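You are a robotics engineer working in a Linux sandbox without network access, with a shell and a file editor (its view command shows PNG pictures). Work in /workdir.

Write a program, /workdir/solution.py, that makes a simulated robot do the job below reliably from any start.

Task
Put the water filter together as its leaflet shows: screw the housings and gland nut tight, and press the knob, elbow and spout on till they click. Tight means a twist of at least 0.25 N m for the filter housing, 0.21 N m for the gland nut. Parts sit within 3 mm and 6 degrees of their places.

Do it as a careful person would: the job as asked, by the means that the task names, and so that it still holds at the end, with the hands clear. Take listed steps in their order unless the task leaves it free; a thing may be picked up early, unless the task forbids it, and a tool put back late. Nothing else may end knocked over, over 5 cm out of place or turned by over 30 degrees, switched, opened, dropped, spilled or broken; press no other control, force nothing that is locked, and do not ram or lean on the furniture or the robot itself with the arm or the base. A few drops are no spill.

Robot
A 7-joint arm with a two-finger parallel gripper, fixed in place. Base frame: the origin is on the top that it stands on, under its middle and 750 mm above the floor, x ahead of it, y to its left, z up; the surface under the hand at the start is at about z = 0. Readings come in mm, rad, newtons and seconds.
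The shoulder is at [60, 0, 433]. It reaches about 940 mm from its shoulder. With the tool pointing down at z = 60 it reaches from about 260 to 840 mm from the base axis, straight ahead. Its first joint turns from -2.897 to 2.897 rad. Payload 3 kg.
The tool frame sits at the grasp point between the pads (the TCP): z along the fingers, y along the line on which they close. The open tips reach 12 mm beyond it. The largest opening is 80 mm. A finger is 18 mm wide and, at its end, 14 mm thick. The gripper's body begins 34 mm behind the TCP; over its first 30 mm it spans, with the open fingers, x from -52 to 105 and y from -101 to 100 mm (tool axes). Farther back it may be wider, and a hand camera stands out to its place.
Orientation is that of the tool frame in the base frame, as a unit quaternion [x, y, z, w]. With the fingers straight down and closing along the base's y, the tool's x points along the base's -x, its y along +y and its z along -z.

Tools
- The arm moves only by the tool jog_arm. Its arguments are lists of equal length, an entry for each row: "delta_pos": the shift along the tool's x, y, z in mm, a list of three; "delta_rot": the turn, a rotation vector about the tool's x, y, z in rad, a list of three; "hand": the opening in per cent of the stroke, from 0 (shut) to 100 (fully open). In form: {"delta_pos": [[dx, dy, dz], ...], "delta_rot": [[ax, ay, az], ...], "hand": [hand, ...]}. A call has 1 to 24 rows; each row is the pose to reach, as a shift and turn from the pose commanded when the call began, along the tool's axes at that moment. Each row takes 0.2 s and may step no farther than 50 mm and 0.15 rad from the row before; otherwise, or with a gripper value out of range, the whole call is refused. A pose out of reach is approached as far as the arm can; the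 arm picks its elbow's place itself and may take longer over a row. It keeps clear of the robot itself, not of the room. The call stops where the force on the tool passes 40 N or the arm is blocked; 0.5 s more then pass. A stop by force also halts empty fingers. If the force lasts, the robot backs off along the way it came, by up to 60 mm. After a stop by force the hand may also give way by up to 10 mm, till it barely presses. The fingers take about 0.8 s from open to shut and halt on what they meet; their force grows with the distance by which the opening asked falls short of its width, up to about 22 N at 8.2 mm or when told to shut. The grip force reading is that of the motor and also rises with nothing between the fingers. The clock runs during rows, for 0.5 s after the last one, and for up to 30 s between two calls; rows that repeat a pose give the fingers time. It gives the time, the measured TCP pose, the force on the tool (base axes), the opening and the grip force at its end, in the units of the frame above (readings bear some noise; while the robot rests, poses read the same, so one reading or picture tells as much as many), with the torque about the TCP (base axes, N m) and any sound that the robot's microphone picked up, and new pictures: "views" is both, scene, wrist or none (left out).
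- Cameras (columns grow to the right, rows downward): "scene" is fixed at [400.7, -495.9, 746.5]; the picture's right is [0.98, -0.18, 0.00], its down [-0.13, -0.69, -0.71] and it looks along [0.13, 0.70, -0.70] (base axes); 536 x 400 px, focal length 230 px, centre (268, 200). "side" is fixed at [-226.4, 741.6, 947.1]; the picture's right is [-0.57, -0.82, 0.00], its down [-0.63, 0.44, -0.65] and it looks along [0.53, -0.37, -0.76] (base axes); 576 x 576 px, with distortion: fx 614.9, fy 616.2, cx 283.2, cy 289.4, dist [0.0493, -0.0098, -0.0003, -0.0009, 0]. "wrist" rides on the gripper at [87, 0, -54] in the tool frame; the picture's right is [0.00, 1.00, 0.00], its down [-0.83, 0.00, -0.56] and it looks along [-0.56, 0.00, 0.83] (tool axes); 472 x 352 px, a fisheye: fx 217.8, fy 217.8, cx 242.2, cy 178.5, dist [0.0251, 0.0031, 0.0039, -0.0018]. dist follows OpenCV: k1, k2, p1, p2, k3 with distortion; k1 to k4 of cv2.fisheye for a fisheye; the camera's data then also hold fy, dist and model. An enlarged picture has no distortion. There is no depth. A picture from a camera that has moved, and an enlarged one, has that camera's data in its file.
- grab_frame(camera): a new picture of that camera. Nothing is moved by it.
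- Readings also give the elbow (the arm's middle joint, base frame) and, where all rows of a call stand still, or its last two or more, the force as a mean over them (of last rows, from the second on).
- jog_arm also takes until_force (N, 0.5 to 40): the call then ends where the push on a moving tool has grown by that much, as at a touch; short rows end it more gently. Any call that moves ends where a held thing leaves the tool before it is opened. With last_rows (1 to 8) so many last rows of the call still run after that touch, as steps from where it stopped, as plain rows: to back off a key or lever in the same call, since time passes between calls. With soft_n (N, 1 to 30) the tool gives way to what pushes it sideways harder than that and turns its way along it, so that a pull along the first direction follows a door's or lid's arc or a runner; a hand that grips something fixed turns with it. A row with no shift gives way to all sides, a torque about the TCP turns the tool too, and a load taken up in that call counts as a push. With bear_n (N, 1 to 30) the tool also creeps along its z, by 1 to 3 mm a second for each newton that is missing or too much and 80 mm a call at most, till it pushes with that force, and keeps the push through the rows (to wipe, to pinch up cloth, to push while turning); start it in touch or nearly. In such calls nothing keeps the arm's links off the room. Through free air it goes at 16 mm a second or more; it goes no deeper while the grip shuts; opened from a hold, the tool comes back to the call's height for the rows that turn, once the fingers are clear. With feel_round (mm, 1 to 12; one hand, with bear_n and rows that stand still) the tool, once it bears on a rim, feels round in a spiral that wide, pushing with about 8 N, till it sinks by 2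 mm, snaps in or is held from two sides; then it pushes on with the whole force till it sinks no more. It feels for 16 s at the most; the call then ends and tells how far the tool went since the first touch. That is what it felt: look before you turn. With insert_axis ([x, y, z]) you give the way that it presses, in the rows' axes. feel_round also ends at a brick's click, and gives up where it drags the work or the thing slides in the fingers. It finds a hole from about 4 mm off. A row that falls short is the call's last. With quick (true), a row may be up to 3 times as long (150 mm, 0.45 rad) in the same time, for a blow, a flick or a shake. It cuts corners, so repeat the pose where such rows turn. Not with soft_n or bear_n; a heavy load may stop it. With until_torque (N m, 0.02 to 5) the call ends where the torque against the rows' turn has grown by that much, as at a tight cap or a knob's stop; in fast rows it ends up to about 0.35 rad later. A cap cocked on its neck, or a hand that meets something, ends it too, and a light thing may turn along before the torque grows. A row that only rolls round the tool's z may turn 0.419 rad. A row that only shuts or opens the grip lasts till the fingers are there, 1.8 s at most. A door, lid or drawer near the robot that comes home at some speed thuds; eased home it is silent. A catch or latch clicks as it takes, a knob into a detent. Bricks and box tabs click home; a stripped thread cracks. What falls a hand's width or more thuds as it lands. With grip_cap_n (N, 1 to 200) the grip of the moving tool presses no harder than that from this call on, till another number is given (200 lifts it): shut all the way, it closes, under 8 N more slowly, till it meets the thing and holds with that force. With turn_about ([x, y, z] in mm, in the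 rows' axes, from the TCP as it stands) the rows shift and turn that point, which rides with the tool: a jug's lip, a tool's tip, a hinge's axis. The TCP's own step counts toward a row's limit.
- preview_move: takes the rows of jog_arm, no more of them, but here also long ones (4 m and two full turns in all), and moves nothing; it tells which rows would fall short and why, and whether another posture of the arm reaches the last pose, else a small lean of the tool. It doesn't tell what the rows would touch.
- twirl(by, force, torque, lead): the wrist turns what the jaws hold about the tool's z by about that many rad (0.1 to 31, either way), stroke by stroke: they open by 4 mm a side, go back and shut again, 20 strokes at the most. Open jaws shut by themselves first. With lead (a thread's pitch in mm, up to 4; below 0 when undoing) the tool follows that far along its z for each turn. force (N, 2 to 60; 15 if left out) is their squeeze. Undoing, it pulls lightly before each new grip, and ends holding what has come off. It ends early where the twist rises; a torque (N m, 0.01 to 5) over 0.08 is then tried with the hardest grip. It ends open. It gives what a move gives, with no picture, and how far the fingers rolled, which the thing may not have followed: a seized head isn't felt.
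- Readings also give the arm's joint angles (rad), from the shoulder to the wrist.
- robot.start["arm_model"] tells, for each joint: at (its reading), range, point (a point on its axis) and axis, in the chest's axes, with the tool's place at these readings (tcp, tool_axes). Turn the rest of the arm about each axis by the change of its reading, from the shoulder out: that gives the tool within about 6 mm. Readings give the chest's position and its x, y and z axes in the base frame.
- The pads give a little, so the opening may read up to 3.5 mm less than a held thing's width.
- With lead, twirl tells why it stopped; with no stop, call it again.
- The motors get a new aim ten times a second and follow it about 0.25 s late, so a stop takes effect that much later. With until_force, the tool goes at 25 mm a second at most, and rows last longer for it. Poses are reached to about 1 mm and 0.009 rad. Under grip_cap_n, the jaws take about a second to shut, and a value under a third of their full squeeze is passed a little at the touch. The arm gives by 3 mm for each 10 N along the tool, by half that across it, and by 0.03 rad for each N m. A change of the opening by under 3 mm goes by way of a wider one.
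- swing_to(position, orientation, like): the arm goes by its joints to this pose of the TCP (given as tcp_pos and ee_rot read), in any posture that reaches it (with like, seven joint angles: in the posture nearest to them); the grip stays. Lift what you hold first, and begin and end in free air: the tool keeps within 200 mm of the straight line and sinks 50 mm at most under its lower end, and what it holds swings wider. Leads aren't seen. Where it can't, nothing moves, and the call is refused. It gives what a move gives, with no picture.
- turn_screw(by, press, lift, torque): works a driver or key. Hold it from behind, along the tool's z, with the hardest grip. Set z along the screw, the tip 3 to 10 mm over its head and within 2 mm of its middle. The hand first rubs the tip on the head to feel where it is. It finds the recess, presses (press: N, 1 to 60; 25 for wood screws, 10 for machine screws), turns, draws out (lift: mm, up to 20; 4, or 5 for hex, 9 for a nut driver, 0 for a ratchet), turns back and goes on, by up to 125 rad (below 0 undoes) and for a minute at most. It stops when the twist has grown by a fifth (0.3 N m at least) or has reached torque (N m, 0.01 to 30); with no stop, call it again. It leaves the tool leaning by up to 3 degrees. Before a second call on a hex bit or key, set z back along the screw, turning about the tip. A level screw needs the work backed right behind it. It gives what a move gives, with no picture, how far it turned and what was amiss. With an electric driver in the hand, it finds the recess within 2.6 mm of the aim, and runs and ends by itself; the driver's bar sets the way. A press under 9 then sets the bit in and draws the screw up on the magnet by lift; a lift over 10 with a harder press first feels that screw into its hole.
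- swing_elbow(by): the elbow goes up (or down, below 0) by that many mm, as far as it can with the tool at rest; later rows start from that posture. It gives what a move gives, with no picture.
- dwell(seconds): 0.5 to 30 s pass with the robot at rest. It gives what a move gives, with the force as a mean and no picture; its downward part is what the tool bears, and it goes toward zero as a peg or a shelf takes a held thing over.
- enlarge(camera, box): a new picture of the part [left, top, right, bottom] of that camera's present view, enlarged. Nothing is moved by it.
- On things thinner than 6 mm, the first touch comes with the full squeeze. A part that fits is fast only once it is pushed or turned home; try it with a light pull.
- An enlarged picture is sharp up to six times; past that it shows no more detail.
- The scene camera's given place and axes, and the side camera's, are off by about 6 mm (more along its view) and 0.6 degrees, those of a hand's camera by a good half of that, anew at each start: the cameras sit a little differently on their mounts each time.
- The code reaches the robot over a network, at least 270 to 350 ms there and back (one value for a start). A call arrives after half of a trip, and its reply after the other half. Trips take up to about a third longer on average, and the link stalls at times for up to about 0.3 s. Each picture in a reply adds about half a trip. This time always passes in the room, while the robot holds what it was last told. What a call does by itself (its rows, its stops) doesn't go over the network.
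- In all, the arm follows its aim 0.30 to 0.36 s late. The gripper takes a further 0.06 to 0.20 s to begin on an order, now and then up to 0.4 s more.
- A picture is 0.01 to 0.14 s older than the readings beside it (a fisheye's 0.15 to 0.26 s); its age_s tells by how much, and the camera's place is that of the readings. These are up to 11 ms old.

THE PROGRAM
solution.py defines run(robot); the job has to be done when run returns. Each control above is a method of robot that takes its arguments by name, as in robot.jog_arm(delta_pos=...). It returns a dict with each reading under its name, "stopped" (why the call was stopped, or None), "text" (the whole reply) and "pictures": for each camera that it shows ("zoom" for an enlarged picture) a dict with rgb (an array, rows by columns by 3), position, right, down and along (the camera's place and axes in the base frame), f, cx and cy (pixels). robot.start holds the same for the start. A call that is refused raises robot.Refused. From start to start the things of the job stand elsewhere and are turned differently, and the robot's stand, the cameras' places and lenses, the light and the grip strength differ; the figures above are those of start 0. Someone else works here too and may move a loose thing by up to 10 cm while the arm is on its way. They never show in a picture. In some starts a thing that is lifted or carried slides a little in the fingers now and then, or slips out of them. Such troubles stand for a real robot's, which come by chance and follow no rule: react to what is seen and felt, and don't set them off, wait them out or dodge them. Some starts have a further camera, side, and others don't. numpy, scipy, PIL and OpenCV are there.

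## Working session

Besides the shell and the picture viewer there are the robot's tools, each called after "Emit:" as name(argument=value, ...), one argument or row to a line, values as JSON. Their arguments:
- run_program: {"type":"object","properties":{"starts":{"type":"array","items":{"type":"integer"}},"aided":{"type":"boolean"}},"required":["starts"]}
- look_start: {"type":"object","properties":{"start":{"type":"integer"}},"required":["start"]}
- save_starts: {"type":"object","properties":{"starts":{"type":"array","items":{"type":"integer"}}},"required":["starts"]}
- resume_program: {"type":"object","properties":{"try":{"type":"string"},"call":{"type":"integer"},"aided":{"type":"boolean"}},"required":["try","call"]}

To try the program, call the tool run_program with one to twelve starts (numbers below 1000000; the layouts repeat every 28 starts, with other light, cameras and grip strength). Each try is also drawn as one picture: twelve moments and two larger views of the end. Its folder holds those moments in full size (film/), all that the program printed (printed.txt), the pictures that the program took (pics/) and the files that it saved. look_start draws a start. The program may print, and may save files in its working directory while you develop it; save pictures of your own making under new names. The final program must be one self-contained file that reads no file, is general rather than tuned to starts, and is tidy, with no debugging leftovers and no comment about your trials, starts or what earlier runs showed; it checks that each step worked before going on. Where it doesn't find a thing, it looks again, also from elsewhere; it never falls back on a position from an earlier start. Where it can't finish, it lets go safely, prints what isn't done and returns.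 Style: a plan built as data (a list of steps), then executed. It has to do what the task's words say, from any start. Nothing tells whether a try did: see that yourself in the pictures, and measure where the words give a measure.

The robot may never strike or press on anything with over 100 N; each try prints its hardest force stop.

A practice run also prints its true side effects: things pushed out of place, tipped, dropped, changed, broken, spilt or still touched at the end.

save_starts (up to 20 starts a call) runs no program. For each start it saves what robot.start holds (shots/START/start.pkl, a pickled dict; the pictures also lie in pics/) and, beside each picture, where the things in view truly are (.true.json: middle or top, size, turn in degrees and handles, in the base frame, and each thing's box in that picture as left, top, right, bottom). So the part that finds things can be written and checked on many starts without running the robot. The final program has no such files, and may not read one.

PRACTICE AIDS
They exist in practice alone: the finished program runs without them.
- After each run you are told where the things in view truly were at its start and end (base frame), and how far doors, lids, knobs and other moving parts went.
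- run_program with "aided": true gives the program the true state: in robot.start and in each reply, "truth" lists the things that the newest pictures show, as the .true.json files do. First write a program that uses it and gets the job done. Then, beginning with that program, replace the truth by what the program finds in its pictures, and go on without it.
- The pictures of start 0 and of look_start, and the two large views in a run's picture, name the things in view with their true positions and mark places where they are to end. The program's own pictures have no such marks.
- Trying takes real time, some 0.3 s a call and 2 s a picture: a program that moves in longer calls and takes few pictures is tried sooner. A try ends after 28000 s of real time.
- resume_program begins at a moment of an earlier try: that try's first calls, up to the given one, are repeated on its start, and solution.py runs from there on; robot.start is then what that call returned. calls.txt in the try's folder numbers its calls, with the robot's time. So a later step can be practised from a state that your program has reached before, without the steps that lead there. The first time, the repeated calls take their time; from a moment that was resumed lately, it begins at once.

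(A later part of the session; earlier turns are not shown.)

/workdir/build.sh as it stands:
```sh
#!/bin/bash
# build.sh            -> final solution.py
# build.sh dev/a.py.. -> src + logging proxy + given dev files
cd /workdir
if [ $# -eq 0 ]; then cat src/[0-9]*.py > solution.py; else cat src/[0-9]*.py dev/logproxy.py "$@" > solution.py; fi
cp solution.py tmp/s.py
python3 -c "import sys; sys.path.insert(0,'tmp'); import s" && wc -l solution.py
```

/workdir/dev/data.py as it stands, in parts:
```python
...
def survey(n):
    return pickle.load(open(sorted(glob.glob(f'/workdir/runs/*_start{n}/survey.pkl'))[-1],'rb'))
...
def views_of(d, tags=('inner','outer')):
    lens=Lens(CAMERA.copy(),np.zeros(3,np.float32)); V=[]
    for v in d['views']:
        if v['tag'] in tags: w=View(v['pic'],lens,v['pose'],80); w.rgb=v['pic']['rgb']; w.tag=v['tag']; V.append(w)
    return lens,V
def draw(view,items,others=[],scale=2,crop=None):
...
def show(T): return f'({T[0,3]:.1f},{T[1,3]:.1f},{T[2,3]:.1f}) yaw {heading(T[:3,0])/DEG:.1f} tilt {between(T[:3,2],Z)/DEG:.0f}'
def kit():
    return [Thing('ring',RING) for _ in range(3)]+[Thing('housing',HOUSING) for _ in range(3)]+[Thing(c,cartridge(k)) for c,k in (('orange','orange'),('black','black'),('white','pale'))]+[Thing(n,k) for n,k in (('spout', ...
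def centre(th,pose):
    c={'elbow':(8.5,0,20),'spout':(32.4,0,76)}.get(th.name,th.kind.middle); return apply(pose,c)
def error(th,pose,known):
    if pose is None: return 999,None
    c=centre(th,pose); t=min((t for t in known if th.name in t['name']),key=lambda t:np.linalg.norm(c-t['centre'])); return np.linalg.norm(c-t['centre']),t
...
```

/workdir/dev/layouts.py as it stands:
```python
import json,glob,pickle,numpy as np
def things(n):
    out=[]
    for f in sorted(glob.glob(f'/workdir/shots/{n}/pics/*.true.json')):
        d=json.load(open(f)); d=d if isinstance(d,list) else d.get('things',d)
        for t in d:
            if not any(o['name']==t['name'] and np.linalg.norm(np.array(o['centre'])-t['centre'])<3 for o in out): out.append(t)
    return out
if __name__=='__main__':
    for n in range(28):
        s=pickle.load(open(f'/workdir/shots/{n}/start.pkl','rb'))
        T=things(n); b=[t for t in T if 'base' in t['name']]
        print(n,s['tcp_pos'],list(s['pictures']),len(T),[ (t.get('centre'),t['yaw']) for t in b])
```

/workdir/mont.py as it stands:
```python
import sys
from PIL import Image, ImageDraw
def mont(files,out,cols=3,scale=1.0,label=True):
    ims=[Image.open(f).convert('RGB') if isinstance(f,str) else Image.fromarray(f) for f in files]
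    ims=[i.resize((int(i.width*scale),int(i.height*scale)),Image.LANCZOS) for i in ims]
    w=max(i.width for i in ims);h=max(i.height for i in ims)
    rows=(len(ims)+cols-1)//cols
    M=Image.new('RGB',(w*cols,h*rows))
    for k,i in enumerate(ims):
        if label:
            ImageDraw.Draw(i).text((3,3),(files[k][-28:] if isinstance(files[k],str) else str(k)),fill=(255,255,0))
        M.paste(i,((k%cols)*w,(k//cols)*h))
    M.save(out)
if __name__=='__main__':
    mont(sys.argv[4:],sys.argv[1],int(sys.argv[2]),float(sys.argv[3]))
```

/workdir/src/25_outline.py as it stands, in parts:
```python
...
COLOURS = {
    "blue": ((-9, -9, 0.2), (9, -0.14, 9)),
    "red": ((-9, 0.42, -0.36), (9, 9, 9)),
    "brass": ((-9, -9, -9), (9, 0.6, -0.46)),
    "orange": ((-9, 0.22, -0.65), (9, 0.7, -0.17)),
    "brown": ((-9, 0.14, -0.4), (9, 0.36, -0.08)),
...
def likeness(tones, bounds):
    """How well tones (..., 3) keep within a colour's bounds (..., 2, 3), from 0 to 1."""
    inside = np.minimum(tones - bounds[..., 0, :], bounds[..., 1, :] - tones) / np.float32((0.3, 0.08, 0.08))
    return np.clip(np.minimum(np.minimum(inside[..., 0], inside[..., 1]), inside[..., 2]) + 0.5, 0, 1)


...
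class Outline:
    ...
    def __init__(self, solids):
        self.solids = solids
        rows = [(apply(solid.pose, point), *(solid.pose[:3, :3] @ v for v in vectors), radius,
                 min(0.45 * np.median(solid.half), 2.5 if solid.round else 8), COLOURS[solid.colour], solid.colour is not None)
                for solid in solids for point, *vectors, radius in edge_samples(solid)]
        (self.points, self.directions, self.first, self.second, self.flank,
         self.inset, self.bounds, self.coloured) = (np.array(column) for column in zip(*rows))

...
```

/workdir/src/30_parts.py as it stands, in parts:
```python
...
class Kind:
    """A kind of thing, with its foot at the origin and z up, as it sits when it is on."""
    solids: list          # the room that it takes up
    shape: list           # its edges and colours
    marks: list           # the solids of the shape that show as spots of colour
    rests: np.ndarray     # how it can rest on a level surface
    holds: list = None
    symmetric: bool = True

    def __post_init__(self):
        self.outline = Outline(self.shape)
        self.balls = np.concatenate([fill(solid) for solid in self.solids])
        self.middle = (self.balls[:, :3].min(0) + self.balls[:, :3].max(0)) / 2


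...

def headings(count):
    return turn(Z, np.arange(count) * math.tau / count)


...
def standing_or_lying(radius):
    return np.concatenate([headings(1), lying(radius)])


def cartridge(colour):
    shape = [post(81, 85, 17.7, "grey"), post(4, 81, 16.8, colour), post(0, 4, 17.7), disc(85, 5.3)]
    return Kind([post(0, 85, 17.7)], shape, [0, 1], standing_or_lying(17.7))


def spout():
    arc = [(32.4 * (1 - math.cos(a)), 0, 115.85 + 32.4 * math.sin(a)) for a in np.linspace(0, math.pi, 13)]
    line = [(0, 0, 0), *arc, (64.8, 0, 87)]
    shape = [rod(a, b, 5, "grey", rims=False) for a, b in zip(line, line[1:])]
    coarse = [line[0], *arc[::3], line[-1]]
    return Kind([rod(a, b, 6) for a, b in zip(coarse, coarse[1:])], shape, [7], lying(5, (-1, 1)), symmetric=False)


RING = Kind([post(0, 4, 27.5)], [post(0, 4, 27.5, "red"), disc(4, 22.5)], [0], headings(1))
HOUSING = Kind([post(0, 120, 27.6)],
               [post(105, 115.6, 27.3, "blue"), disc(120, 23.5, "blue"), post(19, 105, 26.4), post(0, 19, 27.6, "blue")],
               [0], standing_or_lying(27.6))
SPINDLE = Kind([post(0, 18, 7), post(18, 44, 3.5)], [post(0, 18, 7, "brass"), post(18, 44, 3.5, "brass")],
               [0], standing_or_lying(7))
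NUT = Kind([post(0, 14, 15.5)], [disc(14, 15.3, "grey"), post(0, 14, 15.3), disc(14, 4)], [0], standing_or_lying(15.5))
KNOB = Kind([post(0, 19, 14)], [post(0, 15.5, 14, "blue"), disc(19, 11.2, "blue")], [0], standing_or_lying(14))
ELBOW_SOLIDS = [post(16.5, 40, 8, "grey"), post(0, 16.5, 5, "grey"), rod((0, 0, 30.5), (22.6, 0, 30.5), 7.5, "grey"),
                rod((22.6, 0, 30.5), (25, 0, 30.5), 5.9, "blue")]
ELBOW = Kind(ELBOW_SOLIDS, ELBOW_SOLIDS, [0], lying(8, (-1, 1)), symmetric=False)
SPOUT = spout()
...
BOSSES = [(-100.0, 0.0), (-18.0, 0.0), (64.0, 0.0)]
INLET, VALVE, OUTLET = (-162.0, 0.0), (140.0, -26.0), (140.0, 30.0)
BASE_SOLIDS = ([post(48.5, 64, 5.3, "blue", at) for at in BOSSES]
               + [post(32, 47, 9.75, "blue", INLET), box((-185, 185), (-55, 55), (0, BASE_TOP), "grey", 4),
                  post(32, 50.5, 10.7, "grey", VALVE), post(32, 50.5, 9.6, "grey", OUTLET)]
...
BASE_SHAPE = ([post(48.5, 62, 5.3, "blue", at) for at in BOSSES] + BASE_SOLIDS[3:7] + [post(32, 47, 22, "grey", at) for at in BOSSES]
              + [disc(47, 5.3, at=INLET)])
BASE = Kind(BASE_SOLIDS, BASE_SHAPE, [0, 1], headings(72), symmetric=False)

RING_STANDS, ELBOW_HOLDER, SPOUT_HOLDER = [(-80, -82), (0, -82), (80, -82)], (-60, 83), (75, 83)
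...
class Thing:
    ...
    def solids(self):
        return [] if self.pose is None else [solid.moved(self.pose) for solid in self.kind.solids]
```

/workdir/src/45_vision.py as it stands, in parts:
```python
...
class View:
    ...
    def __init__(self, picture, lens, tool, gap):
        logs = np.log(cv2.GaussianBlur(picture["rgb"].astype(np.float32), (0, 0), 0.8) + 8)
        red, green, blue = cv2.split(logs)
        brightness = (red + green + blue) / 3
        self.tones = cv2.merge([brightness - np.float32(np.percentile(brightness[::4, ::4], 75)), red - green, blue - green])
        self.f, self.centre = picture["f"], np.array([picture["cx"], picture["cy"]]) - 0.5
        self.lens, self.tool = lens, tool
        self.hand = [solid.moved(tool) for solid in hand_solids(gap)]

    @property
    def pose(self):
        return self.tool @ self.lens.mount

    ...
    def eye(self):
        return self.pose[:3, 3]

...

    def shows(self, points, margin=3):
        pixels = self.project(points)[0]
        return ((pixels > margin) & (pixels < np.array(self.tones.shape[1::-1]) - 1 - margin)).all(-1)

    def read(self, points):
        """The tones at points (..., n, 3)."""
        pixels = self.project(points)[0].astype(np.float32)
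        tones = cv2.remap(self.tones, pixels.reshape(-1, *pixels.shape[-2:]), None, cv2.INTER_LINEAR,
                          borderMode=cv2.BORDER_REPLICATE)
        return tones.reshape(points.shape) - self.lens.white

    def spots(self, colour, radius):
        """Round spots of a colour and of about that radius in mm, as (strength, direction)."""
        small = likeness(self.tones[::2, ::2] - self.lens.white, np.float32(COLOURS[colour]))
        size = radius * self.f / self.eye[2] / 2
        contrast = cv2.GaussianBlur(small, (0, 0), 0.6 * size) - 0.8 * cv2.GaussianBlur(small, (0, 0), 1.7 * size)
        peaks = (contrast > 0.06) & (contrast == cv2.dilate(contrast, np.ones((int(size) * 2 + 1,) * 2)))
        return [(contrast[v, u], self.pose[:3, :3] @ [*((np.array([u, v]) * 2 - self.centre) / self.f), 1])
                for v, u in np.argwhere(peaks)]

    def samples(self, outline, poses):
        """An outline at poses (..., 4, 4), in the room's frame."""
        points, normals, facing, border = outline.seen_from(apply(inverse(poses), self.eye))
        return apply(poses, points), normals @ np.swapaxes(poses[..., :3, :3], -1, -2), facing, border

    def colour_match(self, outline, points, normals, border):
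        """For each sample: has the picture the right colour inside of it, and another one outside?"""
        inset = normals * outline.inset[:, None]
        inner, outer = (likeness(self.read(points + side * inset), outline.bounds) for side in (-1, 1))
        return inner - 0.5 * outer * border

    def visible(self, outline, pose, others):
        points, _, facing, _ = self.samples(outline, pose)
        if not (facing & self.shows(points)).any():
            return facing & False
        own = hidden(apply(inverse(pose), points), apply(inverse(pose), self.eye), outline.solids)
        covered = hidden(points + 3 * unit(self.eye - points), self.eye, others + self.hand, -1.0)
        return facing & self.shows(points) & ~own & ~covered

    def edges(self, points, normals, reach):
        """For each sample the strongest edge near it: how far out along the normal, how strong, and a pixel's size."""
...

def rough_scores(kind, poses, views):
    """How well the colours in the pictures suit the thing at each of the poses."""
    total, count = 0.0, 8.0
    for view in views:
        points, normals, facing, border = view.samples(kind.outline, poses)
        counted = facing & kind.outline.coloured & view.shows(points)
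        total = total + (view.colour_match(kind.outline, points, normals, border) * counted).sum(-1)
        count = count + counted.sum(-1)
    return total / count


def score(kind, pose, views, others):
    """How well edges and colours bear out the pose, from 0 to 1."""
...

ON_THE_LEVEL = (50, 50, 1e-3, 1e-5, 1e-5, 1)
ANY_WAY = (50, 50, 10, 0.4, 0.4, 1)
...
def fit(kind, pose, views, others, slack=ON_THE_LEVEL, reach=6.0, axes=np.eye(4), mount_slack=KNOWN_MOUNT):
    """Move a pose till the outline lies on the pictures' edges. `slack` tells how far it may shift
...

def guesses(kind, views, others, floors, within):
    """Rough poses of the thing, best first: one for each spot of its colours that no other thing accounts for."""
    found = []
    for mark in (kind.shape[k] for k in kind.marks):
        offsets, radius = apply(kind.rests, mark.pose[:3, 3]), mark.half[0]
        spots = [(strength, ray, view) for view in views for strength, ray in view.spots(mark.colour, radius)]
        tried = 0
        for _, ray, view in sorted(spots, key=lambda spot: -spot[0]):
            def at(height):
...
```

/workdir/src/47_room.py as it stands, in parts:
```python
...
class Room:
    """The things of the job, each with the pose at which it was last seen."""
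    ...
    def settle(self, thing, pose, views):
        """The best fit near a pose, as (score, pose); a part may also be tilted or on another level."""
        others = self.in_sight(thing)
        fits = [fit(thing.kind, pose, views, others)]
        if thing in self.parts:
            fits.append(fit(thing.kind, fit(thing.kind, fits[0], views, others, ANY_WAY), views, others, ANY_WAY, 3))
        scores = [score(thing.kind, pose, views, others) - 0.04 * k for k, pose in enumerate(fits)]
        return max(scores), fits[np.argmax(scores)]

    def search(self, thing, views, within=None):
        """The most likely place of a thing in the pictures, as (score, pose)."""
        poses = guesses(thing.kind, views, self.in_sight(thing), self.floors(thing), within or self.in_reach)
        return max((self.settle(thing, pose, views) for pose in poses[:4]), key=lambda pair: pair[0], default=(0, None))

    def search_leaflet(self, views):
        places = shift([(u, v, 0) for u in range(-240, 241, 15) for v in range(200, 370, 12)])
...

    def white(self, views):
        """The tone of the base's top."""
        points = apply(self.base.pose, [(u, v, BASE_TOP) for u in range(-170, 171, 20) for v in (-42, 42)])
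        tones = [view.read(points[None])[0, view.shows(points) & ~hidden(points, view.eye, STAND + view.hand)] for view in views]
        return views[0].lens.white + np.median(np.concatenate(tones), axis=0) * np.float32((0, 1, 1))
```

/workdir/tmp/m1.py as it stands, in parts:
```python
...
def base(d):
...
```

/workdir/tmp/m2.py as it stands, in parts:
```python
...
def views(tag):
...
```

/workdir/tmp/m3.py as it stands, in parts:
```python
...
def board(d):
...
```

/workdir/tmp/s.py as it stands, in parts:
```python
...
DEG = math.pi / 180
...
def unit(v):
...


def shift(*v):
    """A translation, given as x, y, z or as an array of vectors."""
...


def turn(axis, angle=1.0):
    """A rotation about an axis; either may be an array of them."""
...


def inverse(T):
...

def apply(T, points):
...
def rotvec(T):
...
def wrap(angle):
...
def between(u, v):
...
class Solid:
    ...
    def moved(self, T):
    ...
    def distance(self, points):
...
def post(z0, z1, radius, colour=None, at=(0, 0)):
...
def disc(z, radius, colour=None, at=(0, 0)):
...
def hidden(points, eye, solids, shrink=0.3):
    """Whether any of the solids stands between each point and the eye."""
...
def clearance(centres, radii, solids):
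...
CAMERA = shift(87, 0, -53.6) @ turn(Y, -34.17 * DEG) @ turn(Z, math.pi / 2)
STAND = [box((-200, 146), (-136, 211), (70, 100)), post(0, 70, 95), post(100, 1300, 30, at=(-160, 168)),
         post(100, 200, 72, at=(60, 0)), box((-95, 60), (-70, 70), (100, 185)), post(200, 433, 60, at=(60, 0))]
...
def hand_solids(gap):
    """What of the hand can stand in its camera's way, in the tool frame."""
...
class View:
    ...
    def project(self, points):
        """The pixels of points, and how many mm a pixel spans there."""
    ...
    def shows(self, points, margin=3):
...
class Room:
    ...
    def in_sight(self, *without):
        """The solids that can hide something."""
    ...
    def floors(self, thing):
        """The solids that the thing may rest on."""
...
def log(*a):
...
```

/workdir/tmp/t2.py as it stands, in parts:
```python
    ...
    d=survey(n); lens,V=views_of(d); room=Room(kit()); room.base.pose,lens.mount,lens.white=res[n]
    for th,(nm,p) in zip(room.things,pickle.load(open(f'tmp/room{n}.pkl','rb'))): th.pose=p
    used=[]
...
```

```bash
cd /workdir
cat > tmp/t4.py <<'EOF'
import sys; sys.path.insert(0,'/workdir/dev')
from data import *
for n in range(28):
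    T=things(n); R=[t for t in T if 'ring' in t['name']]; sp=[t for t in T if 'spout' in t['name']][0]
    c=np.mean([t['centre'] for t in R],0); BD=shift(c[0],c[1],0)@turn(Z,R[0]['yaw']*DEG)@shift(0,82,0)
    s=''
    for k in ('spindle','nut','knob','elbow','spout'):
        t=[t for t in T if k in t['name']][0]; p=apply(inverse(BD),t['centre']); s+=f"{k[:4]} {p[0]:.0f},{p[1]:.0f},{p[2]:.0f}"+(f"/{t['tilt']}" if t['tilt'] else '')+(f" y{wrap((t['yaw']-R[0]['yaw'])*DEG)/DEG:.0f}" if k=='spout' else '')+' | '
    print(n,len(R),s)
EOF
python3 tmp/t4.py
```

```text
0 3 spin 173,-146,22 | nut 91,-245,7 | knob 77,46,20 | elbo -55,17,18/90 | spou 42,83,86/1 y-90 | 
1 3 spin -50,-177,22 | nut 10,217,7 | knob 28,165,10 | elbo 130,-104,11/104 | spou 42,83,86/1 y-90 | 
2 3 spin 19,-13,32 | nut -12,-158,7 | knob 133,-197,10 | elbo -75,163,8/90 | spou 42,83,86/1 y-90 | 
3 3 spin -198,79,22 | nut -296,66,7 | knob 158,-29,10 | elbo -95,79,18/90 | spou 43,83,86/1 y-90 | 
4 3 spin -183,171,22 | nut 94,33,17 | knob 114,-23,20 | elbo 67,120,13/86 | spou 42,83,86/1 y-90 | 
5 3 spin -329,82,22 | nut -33,205,7 | knob -12,-206,10 | elbo -100,59,18/90 | spou 42,84,86/1 y-90 | 
6 3 spin -71,52,32 | nut -37,-176,7 | knob 75,-269,10 | elbo 175,-16,8/90 | spou 42,83,86/1 y-90 | 
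7 3 spin -317,97,22 | nut 21,244,7 | knob 150,63,10 | elbo 154,-17,8/90 | spou 41,83,86/1 y-90 | 
8 3 spin 23,-29,32 | nut -189,202,7 | knob 10,279,10 | elbo -336,202,8/90 | spou 43,83,86/1 y-90 | 
9 3 spin -325,107,22 | nut 162,-2,7 | knob -16,43,20 | elbo -6,191,8/90 | spou 41,83,86/1 y-90 | 
10 3 spin -47,40,32 | nut -121,89,14/29 | knob 125,-187,10 | elbo 134,8,12/90 | spou 44,82,86/1 y-90 | 
11 3 spin 139,205,22 | nut -52,20,17 | knob -251,84,10 | elbo 160,29,8/90 | spou 42,82,86/1 y-90 | 
12 3 spin 151,105,22 | nut 155,35,7 | knob -77,171,10 | elbo 166,-47,8/90 | spou 42,82,86/1 y-90 | 
13 3 spin 61,21,32 | nut 168,34,7 | knob -56,-224,10 | elbo -44,6,18/90 | spou 42,83,86/1 y-90 | 
14 3 spin 15,-250,22 | nut -1,169,7 | knob 95,253,10 | elbo -44,-1,18/90 | spou 41,83,86/1 y-90 | 
15 3 spin 154,110,22 | nut 24,216,7 | knob -82,-238,10 | elbo -116,46,20/124 | spou 42,83,86/1 y-90 | 
16 3 spin -95,-19,32 | nut -38,-18,17 | knob 132,68,14/86 | elbo -44,180,8/90 | spou 41,83,86/1 y-90 | 
17 3 spin 38,-11,32 | nut 66,-219,7 | knob -204,77,10 | elbo -261,55,8/90 | spou 41,83,86/1 y-90 | 
18 3 spin -158,110,22 | nut 158,6,7 | knob -111,-14,20 | elbo 144,-122,8/90 | spou 42,83,86/1 y-90 | 
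19 3 spin 7,-185,22 | nut 128,16,12/23 | knob 162,95,10 | elbo 169,-112,8/90 | spou 43,83,86/1 y-90 | 
20 3 spin 21,24,32 | nut 76,-202,7 | knob -110,47,20 | elbo 164,-84,8/90 | spou 42,83,86/1 y-90 | 
21 3 spin 156,150,22 | nut -13,299,7 | knob -64,-203,10 | elbo 120,15,12/105 | spou 43,83,86/1 y-90 | 
22 3 spin -143,88,22 | nut -263,83,7 | knob 151,-8,10 | elbo 124,113,8/90 | spou 42,83,86/1 y-90 | 
23 3 spin -283,106,22 | nut 90,-184,7 | knob -32,199,10 | elbo 18,-23,18/90 | spou 42,83,86/1 y-90 | 
24 3 spin -148,77,7/90 | nut -114,26,17 | knob -182,71,10 | elbo 137,-24,8/90 | spou 41,82,86/1 y-90 | 
25 3 spin -39,280,22 | nut 12,37,17 | knob -55,144,10 | elbo 140,98,8/90 | spou 42,83,86/1 y-90 | 
26 3 spin -174,108,22 | nut -44,175,7 | knob 25,-221,10 | elbo -225,42,8/90 | spou 42,83,86/1 y-90 | 
27 3 spin 14,-24,32 | nut -63,-218,7 | knob 131,144,10 | elbo 107,31,18/92 | spou 42,83,86/1 y-90 | 
```

```bash
cd /workdir && python3 - <<'EOF'
import re
p='src/45_vision.py'; s=open(p).read()
s=s.replace('''        logs = np.log(cv2.GaussianBlur(picture["rgb"].astype(np.float32), (0, 0), 0.8) + 8)
        red, green, blue = cv2.split(logs)
        brightness = (red + green + blue) / 3
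        self.tones = cv2.merge([brightness - np.float32(np.percentile(brightness[::4, ::4], 75)), red - green, blue - green])
        self.f, self.centre = picture["f"], np.array([picture["cx"], picture["cy"]]) - 0.5
        self.lens, self.tool = lens, tool
        self.hand = [solid.moved(tool) for solid in hand_solids(gap)]
''','''        self.rgb, self.f, self.centre = picture["rgb"], picture["f"], np.array([picture["cx"], picture["cy"]]) - 0.5
        self.lens, self.tool = lens, tool
        self.hand = [solid.moved(tool) for solid in hand_solids(gap)]
        self.develop()

    def develop(self):
        """Work out the tones: brightness, red over green and blue over green, as logarithms."""
        red, green, blue = cv2.split(np.log(cv2.GaussianBlur(self.rgb / self.lens.white, (0, 0), 0.8) + 8))
        brightness = (red + green + blue) / 3
        self.tones = cv2.merge([brightness - np.float32(np.percentile(brightness[::4, ::4], 75)), red - green, blue - green])
''')
s=s.replace("return tones.reshape(points.shape) - self.lens.white","return tones.reshape(points.shape)")
s=s.replace('''        small = likeness(self.tones[::2, ::2] - self.lens.white, np.float32(COLOURS[colour]))
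        size = radius * self.f / self.eye[2] / 2
''','''        small = likeness(self.tones[::2, ::2], np.float32(COLOURS[colour]))
        size = radius * self.f * max(-self.pose[2, 2], 0.5) / self.eye[2] / 2
        for contour in cv2.findContours(np.uint8(small > 0.3), cv2.RETR_LIST, cv2.CHAIN_APPROX_SIMPLE)[0]:
            if -8 * size ** 2 < -cv2.contourArea(contour, True) < 0:
                cv2.drawContours(small, [contour], 0, 1.0, -1)
''')
open(p,'w').write(s)
p='src/25_outline.py'; s=open(p).read()
s=s.replace('''    "pale":''','''    "chrome": ((-9, -0.5, -0.13), (9, 0.1, 0.6)),
    "pale":''')
open(p,'w').write(s)
p='src/30_parts.py'; s=open(p).read()
s=s.replace('''               [0], standing_or_lying(27.6))''','''               [0, 3], standing_or_lying(27.6))''')
s=s.replace('disc(14, 15.3, "grey")','disc(14, 15.3, "chrome")')
s=s.replace('''post(32, 47, 9.75, "blue", INLET)''','''post(32, 48, 9.75, "blue", INLET)''').replace("disc(47, 5.3, at=INLET)","disc(48, 5.3, at=INLET)")
open(p,'w').write(s)
p='src/47_room.py'; s=open(p).read()
s=s.replace('''        """The tone of the base's top."""''','''        """The colour of the base's top."""''')
s=s.replace('''        return views[0].lens.white + np.median(np.concatenate(tones), axis=0) * np.float32((0, 1, 1))''','''        _, red, blue = np.median(np.concatenate(tones), axis=0)
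        return views[0].lens.white * np.exp(np.float32((red, 0, blue)) * 1.05)''')
open(p,'w').write(s)
p='dev/data.py'; s=open(p).read()
s=s.replace("np.zeros(3,np.float32)","np.ones(3,np.float32)")
open(p,'w').write(s)
EOF
./build.sh; cat > tmp/t.py <<'EOF'
import sys; sys.path.insert(0,'/workdir/dev')
from data import *
for n in map(int,sys.argv[1:]):
    d=survey(n); lens,V=views_of(d); room=Room(kit()); t=time.time()
    s,B=room.search(room.base,V); room.base.pose=B; lens.white=room.white(V)
    for v in V: v.develop()
    for r in (8,3): B=fit(BASE,B,V,STAND,reach=r,mount_slack=(4,4,8,.008,.008,.008))
    room.base.pose=B; m=inverse(CAMERA)@lens.mount
    print(n,show(B),f'{s:.2f} {score(BASE,B,V,STAND):.2f}',lens.white,m[:3,3],rotvec(m)*1000)
    s,room.leaflet.pose=room.search_leaflet(V); tl=[t for t in d['known'] if 'leaf' in t['name']][0]
    line=f'   leaf {s:.2f} {np.linalg.norm(room.leaflet.pose[:2,3]-tl["centre"][:2]):.0f} '
    s,room.board.pose=room.search(room.board,V); line+=f'board {s:.2f} '
    for th in room.parts:
        if th.name=='spout': s,th.pose=room.settle(th,room.board.pose@shift(*SPOUT_HOLDER,10)@turn(Z,math.pi),V)
        else: s,th.pose=room.search(th,V)
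        e,tr=error(th,th.pose,d['known']); line+=f'{th.name[:3]} {s:.2f}/{e:.0f}'+('! ' if e>4 else ' ')
    print(line.replace('0.','.'),f'{time.time()-t:.0f}s')
    pickle.dump((lens,[(th.name,th.pose) for th in room.things]),open(f'tmp/room{n}.pkl','wb'))
EOF
export OMP_NUM_THREADS=1 OPENBLAS_NUM_THREADS=1; python3 tmp/t.py 0 1 2 3 4 5 > tmp/o1 2>&1 & python3 tmp/t.py 6 7 8 9 10 11 > tmp/o2 2>&1; wait; cat tmp/o1 tmp/o2
```

```text
929 solution.py
0 (265.7,259.3,0.0) yaw -90.1 tilt 0 0.59 0.77 [0.96 1.   0.98] [2.73 5.22 9.16] [ 6.41  1.49 -4.98]
   leaf .71 1 board .75 rin .15/843! rin .16/845! rin .16/845! hou .69/1 hou .62/2 hou .34/115! ora .80/1 bla .83/2 whi .80/1 spo .61/0 kno .68/2 spi .82/2 elb .74/2 nut .80/1  23s
1 (291.0,215.4,0.0) yaw 0.0 tilt 0 0.56 0.71 [0.95 1.   0.99] [ 0.65  0.88 -3.13] [11.78  6.09  0.24]
   leaf .69 3 board .73 rin .08/238! rin .07/239! rin .08/239! hou .62/2 hou .61/3 hou .60/1 ora .79/1 bla .79/1 whi .70/1 spo .51/0 kno .61/4! spi .73/2 elb .57/304! nut .79/4  28s
2 (230.2,-144.9,-0.0) yaw -135.0 tilt 0 0.57 0.75 [1.06 1.   0.9 ] [-0.58  2.59 -4.56] [ 6.25 -5.51 -1.66]
   leaf .77 1 board .74 rin .12/788! rin .15/788! rin .11/788! hou .64/3 hou .63/1 hou .66/0 ora .82/1 bla .74/3 whi .76/1 spo .50/1 kno .78/2 spi .81/6! elb .69/2 nut .83/2  26s
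3 (413.4,-215.0,0.0) yaw 179.5 tilt 0 0.63 0.65 [0.98 1.   1.  ] [-0.96 -1.83 -2.21] [-0.68 -2.88  1.06]
   leaf .76 0 board .58 rin .03/347! rin .04/347! rin .04/348! hou .60/4 hou .52/3 hou .49/115! ora .60/453! bla .81/3 whi .79/387! spo .38/4! kno .59/4 spi .71/3 elb .62/5! nut .73/2  27s
4 (301.1,-74.2,-0.0) yaw -134.9 tilt 0 0.56 0.74 [1.01 1.   1.  ] [-0.04  4.01 -7.57] [  6.91 -11.04  -2.97]
   leaf .74 1 board .73 rin .13/879! rin .13/876! rin .13/879! hou .66/1 hou .63/0 hou .62/2 ora .81/1 bla .76/1 whi .80/1 spo .53/2 kno .80/2 spi .82/2 elb .75/3 nut .90/2  27s
5 (302.4,-73.7,0.0) yaw -134.6 tilt 0 0.54 0.68 [0.97 1.   0.97] [ 3.13  3.74 -0.58] [12.8  -5.84 -7.7 ]
   leaf .67 3 board .66 rin .12/818! rin .15/819! rin .12/818! hou .64/0 hou .69/0 hou .69/0 ora .73/5! bla .76/7! whi .79/6! spo .50/2 kno .68/3 spi .74/3 elb .61/5! nut .82/5!  31s
6 (300.9,-75.0,-0.0) yaw -135.0 tilt 0 0.52 0.75 [1.06 1.   0.91] [ 2.84  3.65 -9.85] [12.35  1.76 -5.79]
   leaf .75 1 board .75 rin .12/810! rin .16/809! rin .18/809! hou .64/3 hou .64/1 hou .60/2 ora .83/1 bla .80/1 whi .88/291! spo .56/1 kno .76/1 spi .80/2 elb .71/1 nut .86/2  26s
7 (229.8,-145.1,-0.0) yaw -135.2 tilt 0 0.60 0.73 [0.96 1.   1.02] [0.03 5.01 5.26] [-0.63 -5.69 -1.55]
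   leaf .77 1 board .73 rin .12/810! rin .09/810! rin .12/813! hou .69/1 hou .61/4! hou .60/4 ora .82/1 bla .77/3 whi .78/1 spo .55/2 kno .70/4 spi .83/2 elb .72/7! nut .88/3  27s
8 (265.0,110.3,0.0) yaw -90.0 tilt 0 0.65 0.70 [0.97 1.   1.02] [1.42 2.87 4.21] [ 3.04 -5.3  -3.46]
   leaf .71 1 board .70 rin .16/880! rin .22/878! rin .15/876! hou .62/1 hou .60/4 hou .57/5! ora .77/5! bla .76/3 whi .76/1 spo .53/2 kno .73/3 spi .74/2 elb .71/0 nut .82/1  27s
9 (264.8,60.1,0.0) yaw -89.9 tilt 0 0.49 0.72 [0.97 1.   0.98] [-1.63  2.57 -1.95] [ 7.23 -8.54  1.15]
   leaf .75 2 board .73 rin .12/832! rin .13/832! rin .12/830! hou .63/3 hou .61/1 hou .60/1 ora .82/1 bla .77/1 whi .79/1 spo .56/1 kno .81/2 spi .79/2 elb .70/0 nut .88/1  27s
10 (231.3,-145.4,0.0) yaw -134.9 tilt 0 0.62 0.67 [0.97 1.   1.02] [ 1.35  1.49 -3.02] [ 7.75 -2.12 -2.69]
   leaf .74 3 board .65 rin .11/804! rin .13/797! rin .08/804! hou .63/7! hou .59/2 hou .59/2 ora .74/4! bla .71/5! whi .77/4 spo .52/4 kno .70/5! spi .77/3 elb .53/997! nut .76/3  30s
11 (265.5,-109.7,0.0) yaw -134.9 tilt 0 0.60 0.70 [0.99 1.   1.  ] [-1.04  2.85  1.88] [ 2.65 -2.07  2.54]
   leaf .74 1 board .69 rin .12/818! rin .15/818! rin .15/818! hou .63/1 hou .62/3 hou .60/3 ora .80/1 bla .78/1 whi .79/1 spo .50/2 kno .70/3 spi .70/2 elb .68/4! nut .73/3  27s
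```

```bash
cd /workdir && cat > tmp/t2.py <<'EOF'
import sys; sys.path.insert(0,'/workdir/dev')
from data import *
ims=[]
for n in map(int,sys.argv[1:]):
    d=survey(n); lens,V=views_of(d); room=Room(kit()); l,P=pickle.load(open(f'tmp/room{n}.pkl','rb')); lens.mount,lens.white=l.mount,l.white
    for th,(nm,p) in zip(room.things,P): th.pose=p
    used=[]
    def crops(c,items):
        for v in sorted([v for v in V if v.shows(c,0)],key=lambda v:-v.f)[:2]:
            u=v.project(c)[0].astype(int); ims.append(np.pad(draw(v,items,scale=2),((180,180),(180,180),(0,0)))[2*u[1]+40:2*u[1]+320,2*u[0]+40:2*u[0]+320])
    for th in room.parts:
        e,t=error(th,th.pose,d['known'])
        if e<15: used.append(t)
        elif 'ring' not in th.name: print(len(ims),n,'false',th.name,show(th.pose)); crops(centre(th,th.pose),[(th.kind,th.pose)])
    for t in d['known']:
        if t not in used and not any(k in t['name'] for k in('ring','leaf','base','board','float')):
            c=np.array(t['centre']); print(len(ims),n,'  missed',t['name'],c,t['tilt']); crops(c,[])
mont(ims,'tmp/a.png',8,.75)
EOF
python3 tmp/t2.py 0 1 3 6 10
```

```text
0 0 false housing (358.6,734.4,27.6) yaw 158.7 tilt 90
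2 0   missed filter housing [353. 683.  60.] 0
4 1 false elbow (830.5,418.8,8.0) yaw -6.1 tilt 90
4 1   missed inlet elbow [750. 148.  11.] 104
6 3 false housing (786.6,-328.0,27.6) yaw 57.0 tilt 90
7 3 false orange (983.1,-241.7,9.0) yaw -96.7 tilt 76
7 3 false white (655.8,-398.0,0.0) yaw 0.0 tilt 0
9 3   missed white cartridge [766. -27.  43.] 0
11 3   missed orange cartridge [ 508. -110.   43.] 0
13 3   missed filter housing [ 743. -303.   60.] 0
14 6 false white (537.4,16.3,0.0) yaw -0.0 tilt 0
16 6   missed white cartridge [431. 287.  43.] 0
18 10 false elbow (569.4,249.7,8.0) yaw 38.4 tilt 90
20 10   missed filter housing [ 294. -250.   60.] 0
22 10   missed inlet elbow [ -79. -492.   12.] 90
```

View /workdir/tmp/a.png

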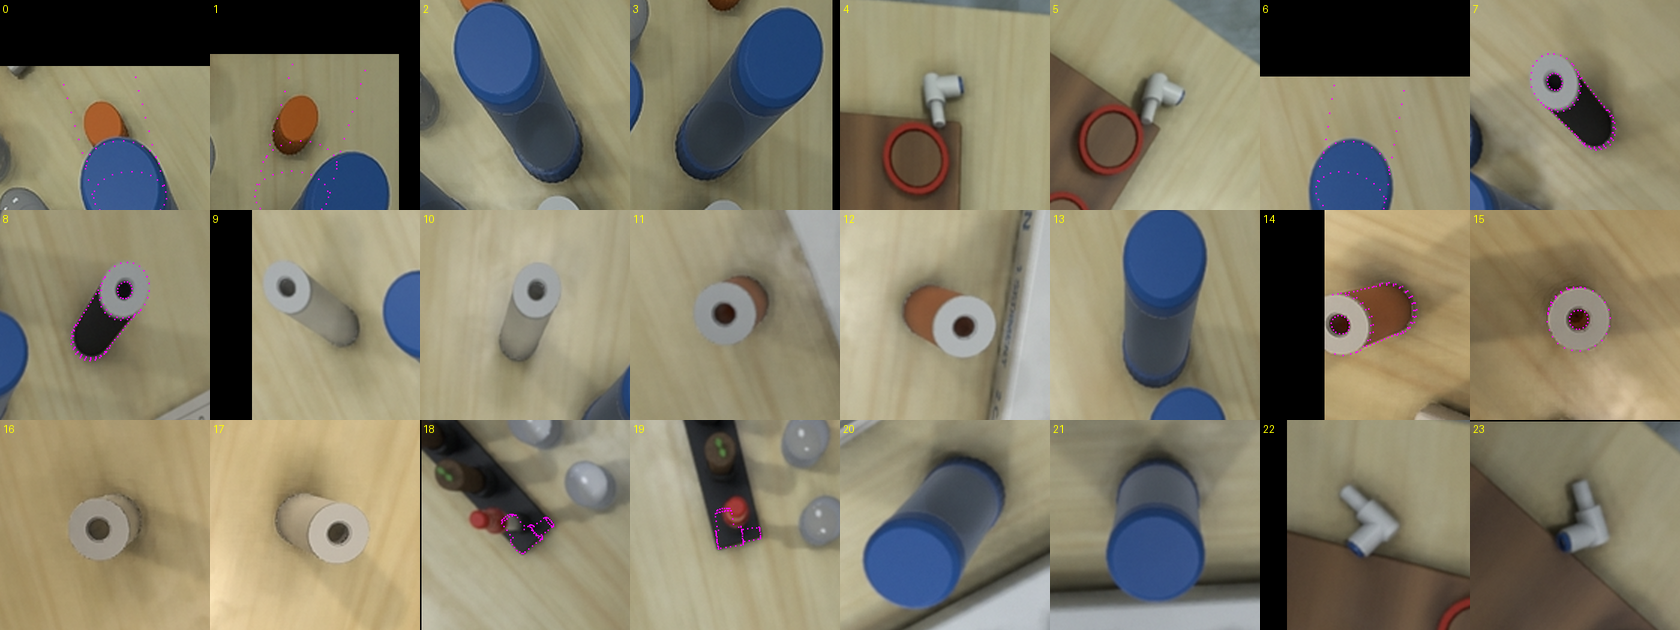

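```bash
cd /workdir && python3 - <<'EOF'
p='src/45_vision.py'; s=open(p).read()
i=s.index('def guesses('); 
s=s[:i]+'''def sightings(colour, radius, height, views, others, within):
    """Lines of sight (view, direction) to the clearest spots of a colour that no other thing accounts for."""
    spots = [(strength, ray, view) for view in views for strength, ray in view.spots(colour, radius)]
    found, places = [], []
    for _, ray, view in sorted(spots, key=lambda spot: -spot[0]):
        place, above = view.meets(ray, np.array([height, height + 10]))
        seen_before = any(np.linalg.norm(place - other) < 0.5 * radius for other in places)
        if len(found) < 30 and within(place) and not seen_before and not hidden(above, view.eye, others + view.hand, -2.0):
            places.append(place)
            found.append((view, ray))
    return found


def guesses(kind, views, others, floors, within):
    """Rough poses of the thing, best first."""
    found, centres, radii = [], kind.balls[:, :3], kind.balls[:, 3]
    for colour, radius, points in kind.marks:
        offsets, rests = apply(kind.rests, points).reshape(-1, 3), np.repeat(kind.rests, len(points), axis=0)
        for view, ray in sightings(colour, radius, offsets[:, 2].max(), views, others, within):
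            place = view.meets(ray, np.array(offsets[:, 2].mean()))
            levels = {solid.pose[2, 3] + solid.half[2] for solid in floors if solid.distance(place * (1, 1, 0)) < 40}
            poses = np.concatenate([shift(view.meets(ray, offsets[:, 2] + level) - offsets) @ rests for level in levels])
            poses = poses[np.abs(clearance(apply(poses, centres), radii, floors) + 2) < 6]
            if len(poses):
                poses = poses[np.argsort(-rough_scores(kind, poses, [view]))[:3]]
                poses = (shift(NUDGES * min(0.3 * radius, 4))[:, None] @ poses).reshape(-1, 4, 4)
                scores = rough_scores(kind, poses, [other for other in views if other.shows(place, -30)])
                found.append((scores.max(), poses[scores.argmax()]))
    distinct = []
    for _, pose in sorted(found, key=lambda pair: -pair[0]):
        if all(np.linalg.norm(apply(pose, kind.middle) - apply(other, kind.middle)) > 12 for other in distinct):
            distinct.append(pose)
    return distinct


NUDGES = np.array([(x, y, 0) for x in (-1, 0, 1) for y in (-1, 0, 1)])
'''
s=s.replace('''    def shows(self''','''    def meets(self, ray, heights):
        """Where a line of sight comes down to each of the heights."""
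        return self.eye + ray * ((heights - self.eye[2]) / min(ray[2], -0.1))[..., None]

    def shows(self''')
i=s.index('def rough_scores('); j=s.index('ON_THE_LEVEL =')
s=s[:i]+'''def colour_score(matches, counts):
    """One figure from the sums for each colour; the colour that suits worst counts most."""
    worst = ((matches + 2) / (counts + 4)).min(-1)
    return (matches.sum(-1) / (counts.sum(-1) + 6) + worst) / 2


def rough_scores(kind, poses, views):
    """How well the colours in the pictures suit the thing at each of the poses."""
    outline = kind.outline
    matches, counts = np.zeros((2, len(poses), outline.colours.shape[1]))
    for view in views:
        points, normals, facing, border = view.samples(outline, poses)
        counted = facing & view.shows(points)
        matches += (view.colour_match(outline, points, normals, border) * counted) @ outline.colours
        counts += counted @ outline.colours
    return colour_score(matches, counts)


def score(kind, pose, views, others):
    """How well edges and colours bear out the pose, from 0 to 1."""
    outline, edged = kind.outline, [np.zeros(6)]
    matches, counts = np.zeros((2, outline.colours.shape[1]))
    for view in views:
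        seen = view.visible(outline, pose, others)
        if seen.any():
            points, normals, _, border = view.samples(outline, pose)
            offset, strength, pixel = view.edges(points[seen], normals[seen], 1.5)
            edged.append(np.minimum(strength / 0.12, 1) * np.exp(-(offset / np.hypot(0.9, 1.2 * pixel)) ** 2))
            matches += (view.colour_match(outline, points, normals, border) * seen) @ outline.colours
            counts += seen @ outline.colours
    return math.sqrt(np.concatenate(edged).mean() * max(colour_score(matches, counts), 0))


'''+s[j:]
open(p,'w').write(s)

p='src/25_outline.py'; s=open(p).read()
s=s.replace('''COLOURS[solid.colour], solid.colour is not None)''','''COLOURS[solid.colour],
                 [float(solid.colour == colour) for colour in colours])''')
s=s.replace('''        self.solids = solids
''','''        self.solids, colours = solids, sorted({solid.colour for solid in solids} - {None})
''').replace("self.bounds, self.coloured)","self.bounds, self.colours)")
open(p,'w').write(s)

p='src/30_parts.py'; s=open(p).read()
s=s.replace("    marks: list           # the solids of the shape that show as spots of colour","    marks: list           # spots that it shows: colour, radius, and the points at which they may be centred")
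s=s.replace('''def headings(count):''','''def on_axis(*heights):
    return np.outer(heights, Z)


def headings(count):''')
s=s.replace("shape, [0, 1], standing_or_lying(17.7))",'''shape, [("grey", 17, on_axis(85, 70)), (colour, 16, on_axis(25, 43))], standing_or_lying(17.7))''')
s=s.replace("shape, [7], lying",'shape, [("grey", 6, np.array(arc[::3]))], lying')
s=s.replace('disc(4, 22.5)], [0],','disc(4, 22.5)], [("red", 27, on_axis(4))],')
s=s.replace("[0, 3], standing_or_lying(27.6)",'[("blue", 27, on_axis(120, 105, 90, 75, 60, 45, 30, 15))], standing_or_lying(27.6)')
s=s.replace("               [0], standing_or_lying(7))",'               [("brass", 7, on_axis(10, 18))], standing_or_lying(7))')
s=s.replace("disc(14, 4)], [0],",'disc(14, 4)], [("chrome", 15, on_axis(13))],')
s=s.replace('11.2, "blue")], [0],','11.2, "blue")], [("blue", 14, on_axis(12))],')
s=s.replace("ELBOW_SOLIDS, [0], lying",'ELBOW_SOLIDS, [("grey", 10, np.array([(3, 0, 28)]))], lying')
s=s.replace("BASE_SHAPE, [0, 1],",'BASE_SHAPE, [("blue", 5.3, np.array([(*at, 56) for at in BOSSES[:2]]))],')
s=s.replace("             [0, 1], headings(72)",'             [("red", 27, np.array([(*at, 22) for at in RING_STANDS[:2]]))], headings(72)')
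open(p,'w').write(s)

p='src/47_room.py'; s=open(p).read()
s=s.replace('''        return max(scores), fits[np.argmax(scores)]
''','''        best = fits[np.argmax(scores)]
        rivals = [solid for other in self.parts if other is not thing for solid in other.solids()]
        taken = thing in self.parts and clearance(apply(best, [thing.kind.middle])[None], 0, rivals)[0] < 0
        return 0 if taken else max(scores), best
''')
open(p,'w').write(s)
s=open('tmp/t.py').read()
s=s.replace("        if th.name=='spout'","        if th.name=='ring': s,th.pose=room.settle(th,room.board.pose@shift(*RING_STANDS[room.parts.index(th)],18),V)\n        elif th.name=='spout'").replace("e>4","e>8")
open('tmp/t.py','w').write(s)
EOF
./build.sh; export OMP_NUM_THREADS=1 OPENBLAS_NUM_THREADS=1; python3 tmp/t.py 0 1 2 3 4 5 > tmp/o1 2>&1 & python3 tmp/t.py 6 7 8 9 10 11 > tmp/o2 2>&1; wait; cat tmp/o1 tmp/o2 | grep -v yaw
```

```text
951 solution.py
   leaf .71 1 board .72 rin .84/1 rin .85/1 rin .84/1 hou .73/4 hou .69/1 hou .62/2 ora .77/1 bla .64/581! whi .79/1 spo .61/0 kno .79/2 spi .82/2 elb .52/934! nut .80/1  52s
   leaf .69 3 board .70 rin .85/2 rin .84/2 rin .78/3 hou .62/2 hou .61/3 hou .60/1 ora .76/1 bla .78/1 whi .68/2 spo .51/0 kno .70/5 spi .73/2 elb .56/1187! nut .77/4  126s
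   leaf .77 1 board .71 rin .85/1 rin .85/2 rin .86/2 hou .65/3 hou .63/1 hou .17/93! ora .80/1 bla .47/285! whi .74/1 spo .51/1 kno .78/2 spi .81/6 elb .54/2 nut .83/2  63s
   leaf .76 0 board .61 rin .62/5 rin .65/4 rin .61/4 hou .60/4 hou .41/116! hou .36/329! ora .51/2 bla .80/3 whi .59/6 spo .38/4 kno .59/4 spi .71/3 elb .50/5 nut .73/2  102s
   leaf .74 1 board .70 rin .84/1 rin .85/2 rin .87/2 hou .65/1 hou .61/2 hou .42/360! ora .78/1 bla .75/1 whi .79/1 spo .53/2 kno .79/2 spi .82/2 elb .38/1090! nut .90/2  69s
   leaf .67 2 board .63 rin .77/4 rin .76/4 rin .78/4 hou .64/0 hou .60/5 hou .58/6 ora .73/5 bla .73/7 whi .79/4 spo .50/2 kno .68/3 spi .73/3 elb .48/4 nut .82/5  90s
   leaf .75 1 board .72 rin .85/2 rin .85/1 rin .85/2 hou .64/1 hou .60/2 hou .30/112! ora .81/1 bla .79/1 whi .81/1 spo .56/1 kno .75/1 spi .80/2 elb .56/3 nut .86/2  90s
   leaf .77 1 board .70 rin .82/2 rin .84/1 rin .84/1 hou .69/1 hou .61/4 hou .60/4 ora .81/1 bla .77/1 whi .77/1 spo .55/2 kno .70/4 spi .83/2 elb .64/7 nut .87/3  79s
   leaf .71 1 board .68 rin .79/1 rin .80/1 rin .83/1 hou .60/4 hou .57/5 hou .24/60! ora .74/5 bla .74/3 whi .76/1 spo .53/2 kno .73/3 spi .74/2 elb .49/793! nut .82/1  78s
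   leaf .74 2 board .71 rin .82/0 rin .83/0 rin .83/1 hou .63/3 hou .61/1 hou .60/1 ora .79/1 bla .76/1 whi .78/1 spo .56/1 kno .80/2 spi .79/2 elb .52/0 nut .88/1  69s
   leaf .74 3 board .64 rin .76/3 rin .78/3 rin .78/4 hou .63/7 hou .25/59! hou .21/123! ora .71/4 bla .44/297! whi .77/4 spo .52/3 kno .68/5 spi .77/3 elb .49/7 nut .59/1004!  92s
   leaf .74 1 board .66 rin .79/1 rin .79/1 rin .82/1 hou .62/3 hou .60/3 hou .21/76! ora .79/1 bla .78/1 whi .77/1 spo .50/2 kno .49/5 spi .69/2 elb .53/4 nut .73/3  63s
```

```bash
cd /workdir && cat > tmp/t5.py <<'EOF'
import sys; sys.path.insert(0,'/workdir/dev')
from data import *
import cProfile,pstats
def dbg(n,name):
    d=survey(n); lens,V=views_of(d); room=Room(kit()); l,P=pickle.load(open(f'tmp/room{n}.pkl','rb')); lens.mount,lens.white=l.mount,l.white
    for v in V: v.develop()
    for th,(nm,p) in zip(room.things,P): th.pose=p if error(th,p,d['known'])[0]<10 or th not in room.parts else None
    th=[t for t in room.parts if t.name==name and t.pose is None][0]
    tr=[t for t in d['known'] if name in t['name'] and not any(o.pose is not None and np.linalg.norm(centre(o,o.pose)-t['centre'])<12 for o in room.parts)][0]
    c=np.array(tr['centre']); print(n,name,c); others=room.in_sight(th)
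    for colour,radius,points in th.kind.marks:
        H=apply(th.kind.rests,points)[...,2].max()
        S=sightings(colour,radius,H,V,others,room.in_reach)
        near=[(k,V.index(v),np.round(v.meets(r,np.array(H))-c)[:2]) for k,(v,r) in enumerate(S) if np.linalg.norm(np.cross(c-v.eye,unit(r)))<50]
        print('  ',colour,len(S),'near',near, 'all spots',sum(len(v.spots(colour,radius)) for v in V))
    t=time.time(); G=guesses(th.kind,V,others,room.floors(th),room.in_reach); print('   guesses',len(G),round(time.time()-t,1),[(round(np.linalg.norm(centre(th,g)-c)),round(float(rough_scores(th.kind,g[None],V)[0]),2),round(between(g[:3,2],Z)/DEG)) for g in G[:8]])
    if not tr['tilt']: T=shift(c-th.kind.middle); print('   true rough',rough_scores(th.kind,T[None],V),'settle',room.settle(th,T,V)[0])
for a in sys.argv[1:]: n,k=a.split(':'); dbg(int(n),k)
EOF
python3 tmp/t5.py 2:housing 8:housing 0:black 10:black 0:elbow 8:elbow 10:nut
```

```text
Traceback (most recent call last):
  File "/workdir/tmp/t5.py", line 18, in <module>
    for a in sys.argv[1:]: n,k=a.split(':'); dbg(int(n),k)
                                             ~~~^^^^^^^^^^
  File "/workdir/tmp/t5.py", line 7, in dbg
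    for th,(nm,p) in zip(room.things,P): th.pose=p if error(th,p,d['known'])[0]<10 or th not in room.parts else None
                                                      ~~~~~^^^^^^^^^^^^^^^^^
  File "/workdir/dev/data.py", line 31, in error
    c=centre(th,pose); t=min((t for t in known if th.name in t['name']),key=lambda t:np.linalg.norm(c-t['centre'])); return np.linalg.norm(c-t['centre']),t
                         ~~~^^^^^^^^^^^^^^^^^^^^^^^^^^^^^^^^^^^^^^^^^^^^^^^^^^^^^^^^^^^^^^^^^^^^^^^^^^^^^^^^^^^^^^^
ValueError: min() iterable argument is empty
```

```bash
cd /workdir && sed -i "s/th.pose=p if error(th,p,d\['known'\])\[0\]<10 or th not in room.parts else None/th.pose=p if th not in room.parts or error(th,p,d['known'])[0]<10 else None/" tmp/t5.py && python3 tmp/t5.py 2:housing 8:housing 0:black 10:black 0:elbow 8:elbow 10:nut 2>&1 | sed 's/array//g'
```

```text
2 housing [212.  71.  60.]
   blue 30 near [(2, 11, ([-8., -0.])), (3, 7, ([ 40., -98.])), (13, 17, ([-18., 104.])), (16, 9, ([ 78., -62.])), (19, 15, ([33., 89.])), (20, 9, ([ 29., -17.])), (23, 11, ([89., -7.])), (27, 13, ([75., 48.]))] all spots 64
   guesses 24 1.0 [(294, 0.62, 0), (295, 0.58, 0), (226, 0.32, 90), (368, 0.24, 90), (472, 0.22, 90), (112, 0.21, 90), (482, 0.2, 90), (318, 0.2, 90)]
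   true rough [0.54] settle 0.6566821621072977
8 housing [386. 173.  60.]
   blue 28 near [(0, 10, ([-4., -4.])), (3, 14, ([ 0., 10.]))] all spots 50
   guesses 22 0.9 [(290, 0.54, 0), (224, 0.56, 0), (181, 0.35, 90), (61, 0.32, 90), (56, 0.25, 90), (81, 0.28, 90), (83, 0.24, 90), (69, 0.25, 90)]
   true rough [0.58] settle 0.6199659268250721
0 black [326. 598.  43.]
   grey 30 near [(6, 16, ([ 2., -0.])), (9, 16, ([-25., -17.])), (11, 14, ([  3., -28.]))] all spots 28868
   black 30 near [(0, 16, ([-12.,  -8.])), (1, 14, ([  1., -15.])), (16, 16, ([21., 10.]))] all spots 138
   guesses 53 3.3 [(716, 0.68, 90), (583, 0.66, 90), (249, 0.66, 90), (277, 0.57, 90), (2, 0.54, 0), (513, 0.53, 90), (209, 0.49, 0), (310, 0.44, 90)]
   true rough [0.55] settle 0.8252043712028094
10 black [291. 242.  43.]
   grey 30 near [(7, 13, ([4., 4.])), (24, 17, ([-18.,  32.]))] all spots 160706
   black 30 near [(1, 17, ([-5., 12.])), (2, 13, ([15.,  4.])), (3, 11, ([11., -7.])), (10, 15, ([ 5., 15.]))] all spots 151
   guesses 47 12.8 [(423, 0.58, 90), (383, 0.57, 90), (299, 0.55, 90), (336, 0.54, 90), (460, 0.52, 0), (2, 0.52, 0), (370, 0.51, 90), (469, 0.47, 90)]
   true rough [0.44] settle 0.7069036556155135
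0 elbow [378. -60.  18.]
   grey 30 near [(2, 13, ([ -2., -18.])), (3, 9, ([-5., -8.])), (4, 7, ([-3., -4.]))] all spots 65348
   guesses 23 5.2 [(934, 0.59, 90), (905, 0.58, 90), (1035, 0.54, 90), (653, 0.47, 90), (828, 0.46, 90), (1, 0.41, 90), (863, 0.33, 90), (901, 0.28, 90)]
8 elbow [378.  87.   8.]
   grey 30 near [(2, 13, ([ 4., -8.])), (4, 15, ([ -5., -12.]))] all spots 194691
   guesses 21 14.0 [(912, 0.6, 90), (793, 0.58, 90), (761, 0.55, 90), (92, 0.47, 90), (82, 0.46, 90), (5, 0.31, 90), (721, 0.3, 90), (577, 0.3, 90)]
10 nut [ 168. -390.   14.]
   chrome 30 near [(1, 6, ([ 1., -1.]))] all spots 218651
   guesses 23 14.8 [(1004, 0.86, 90), (983, 0.83, 90), (958, 0.81, 0), (886, 0.81, 0), (732, 0.8, 0), (647, 0.79, 0), (859, 0.78, 90), (942, 0.77, 0)]
```

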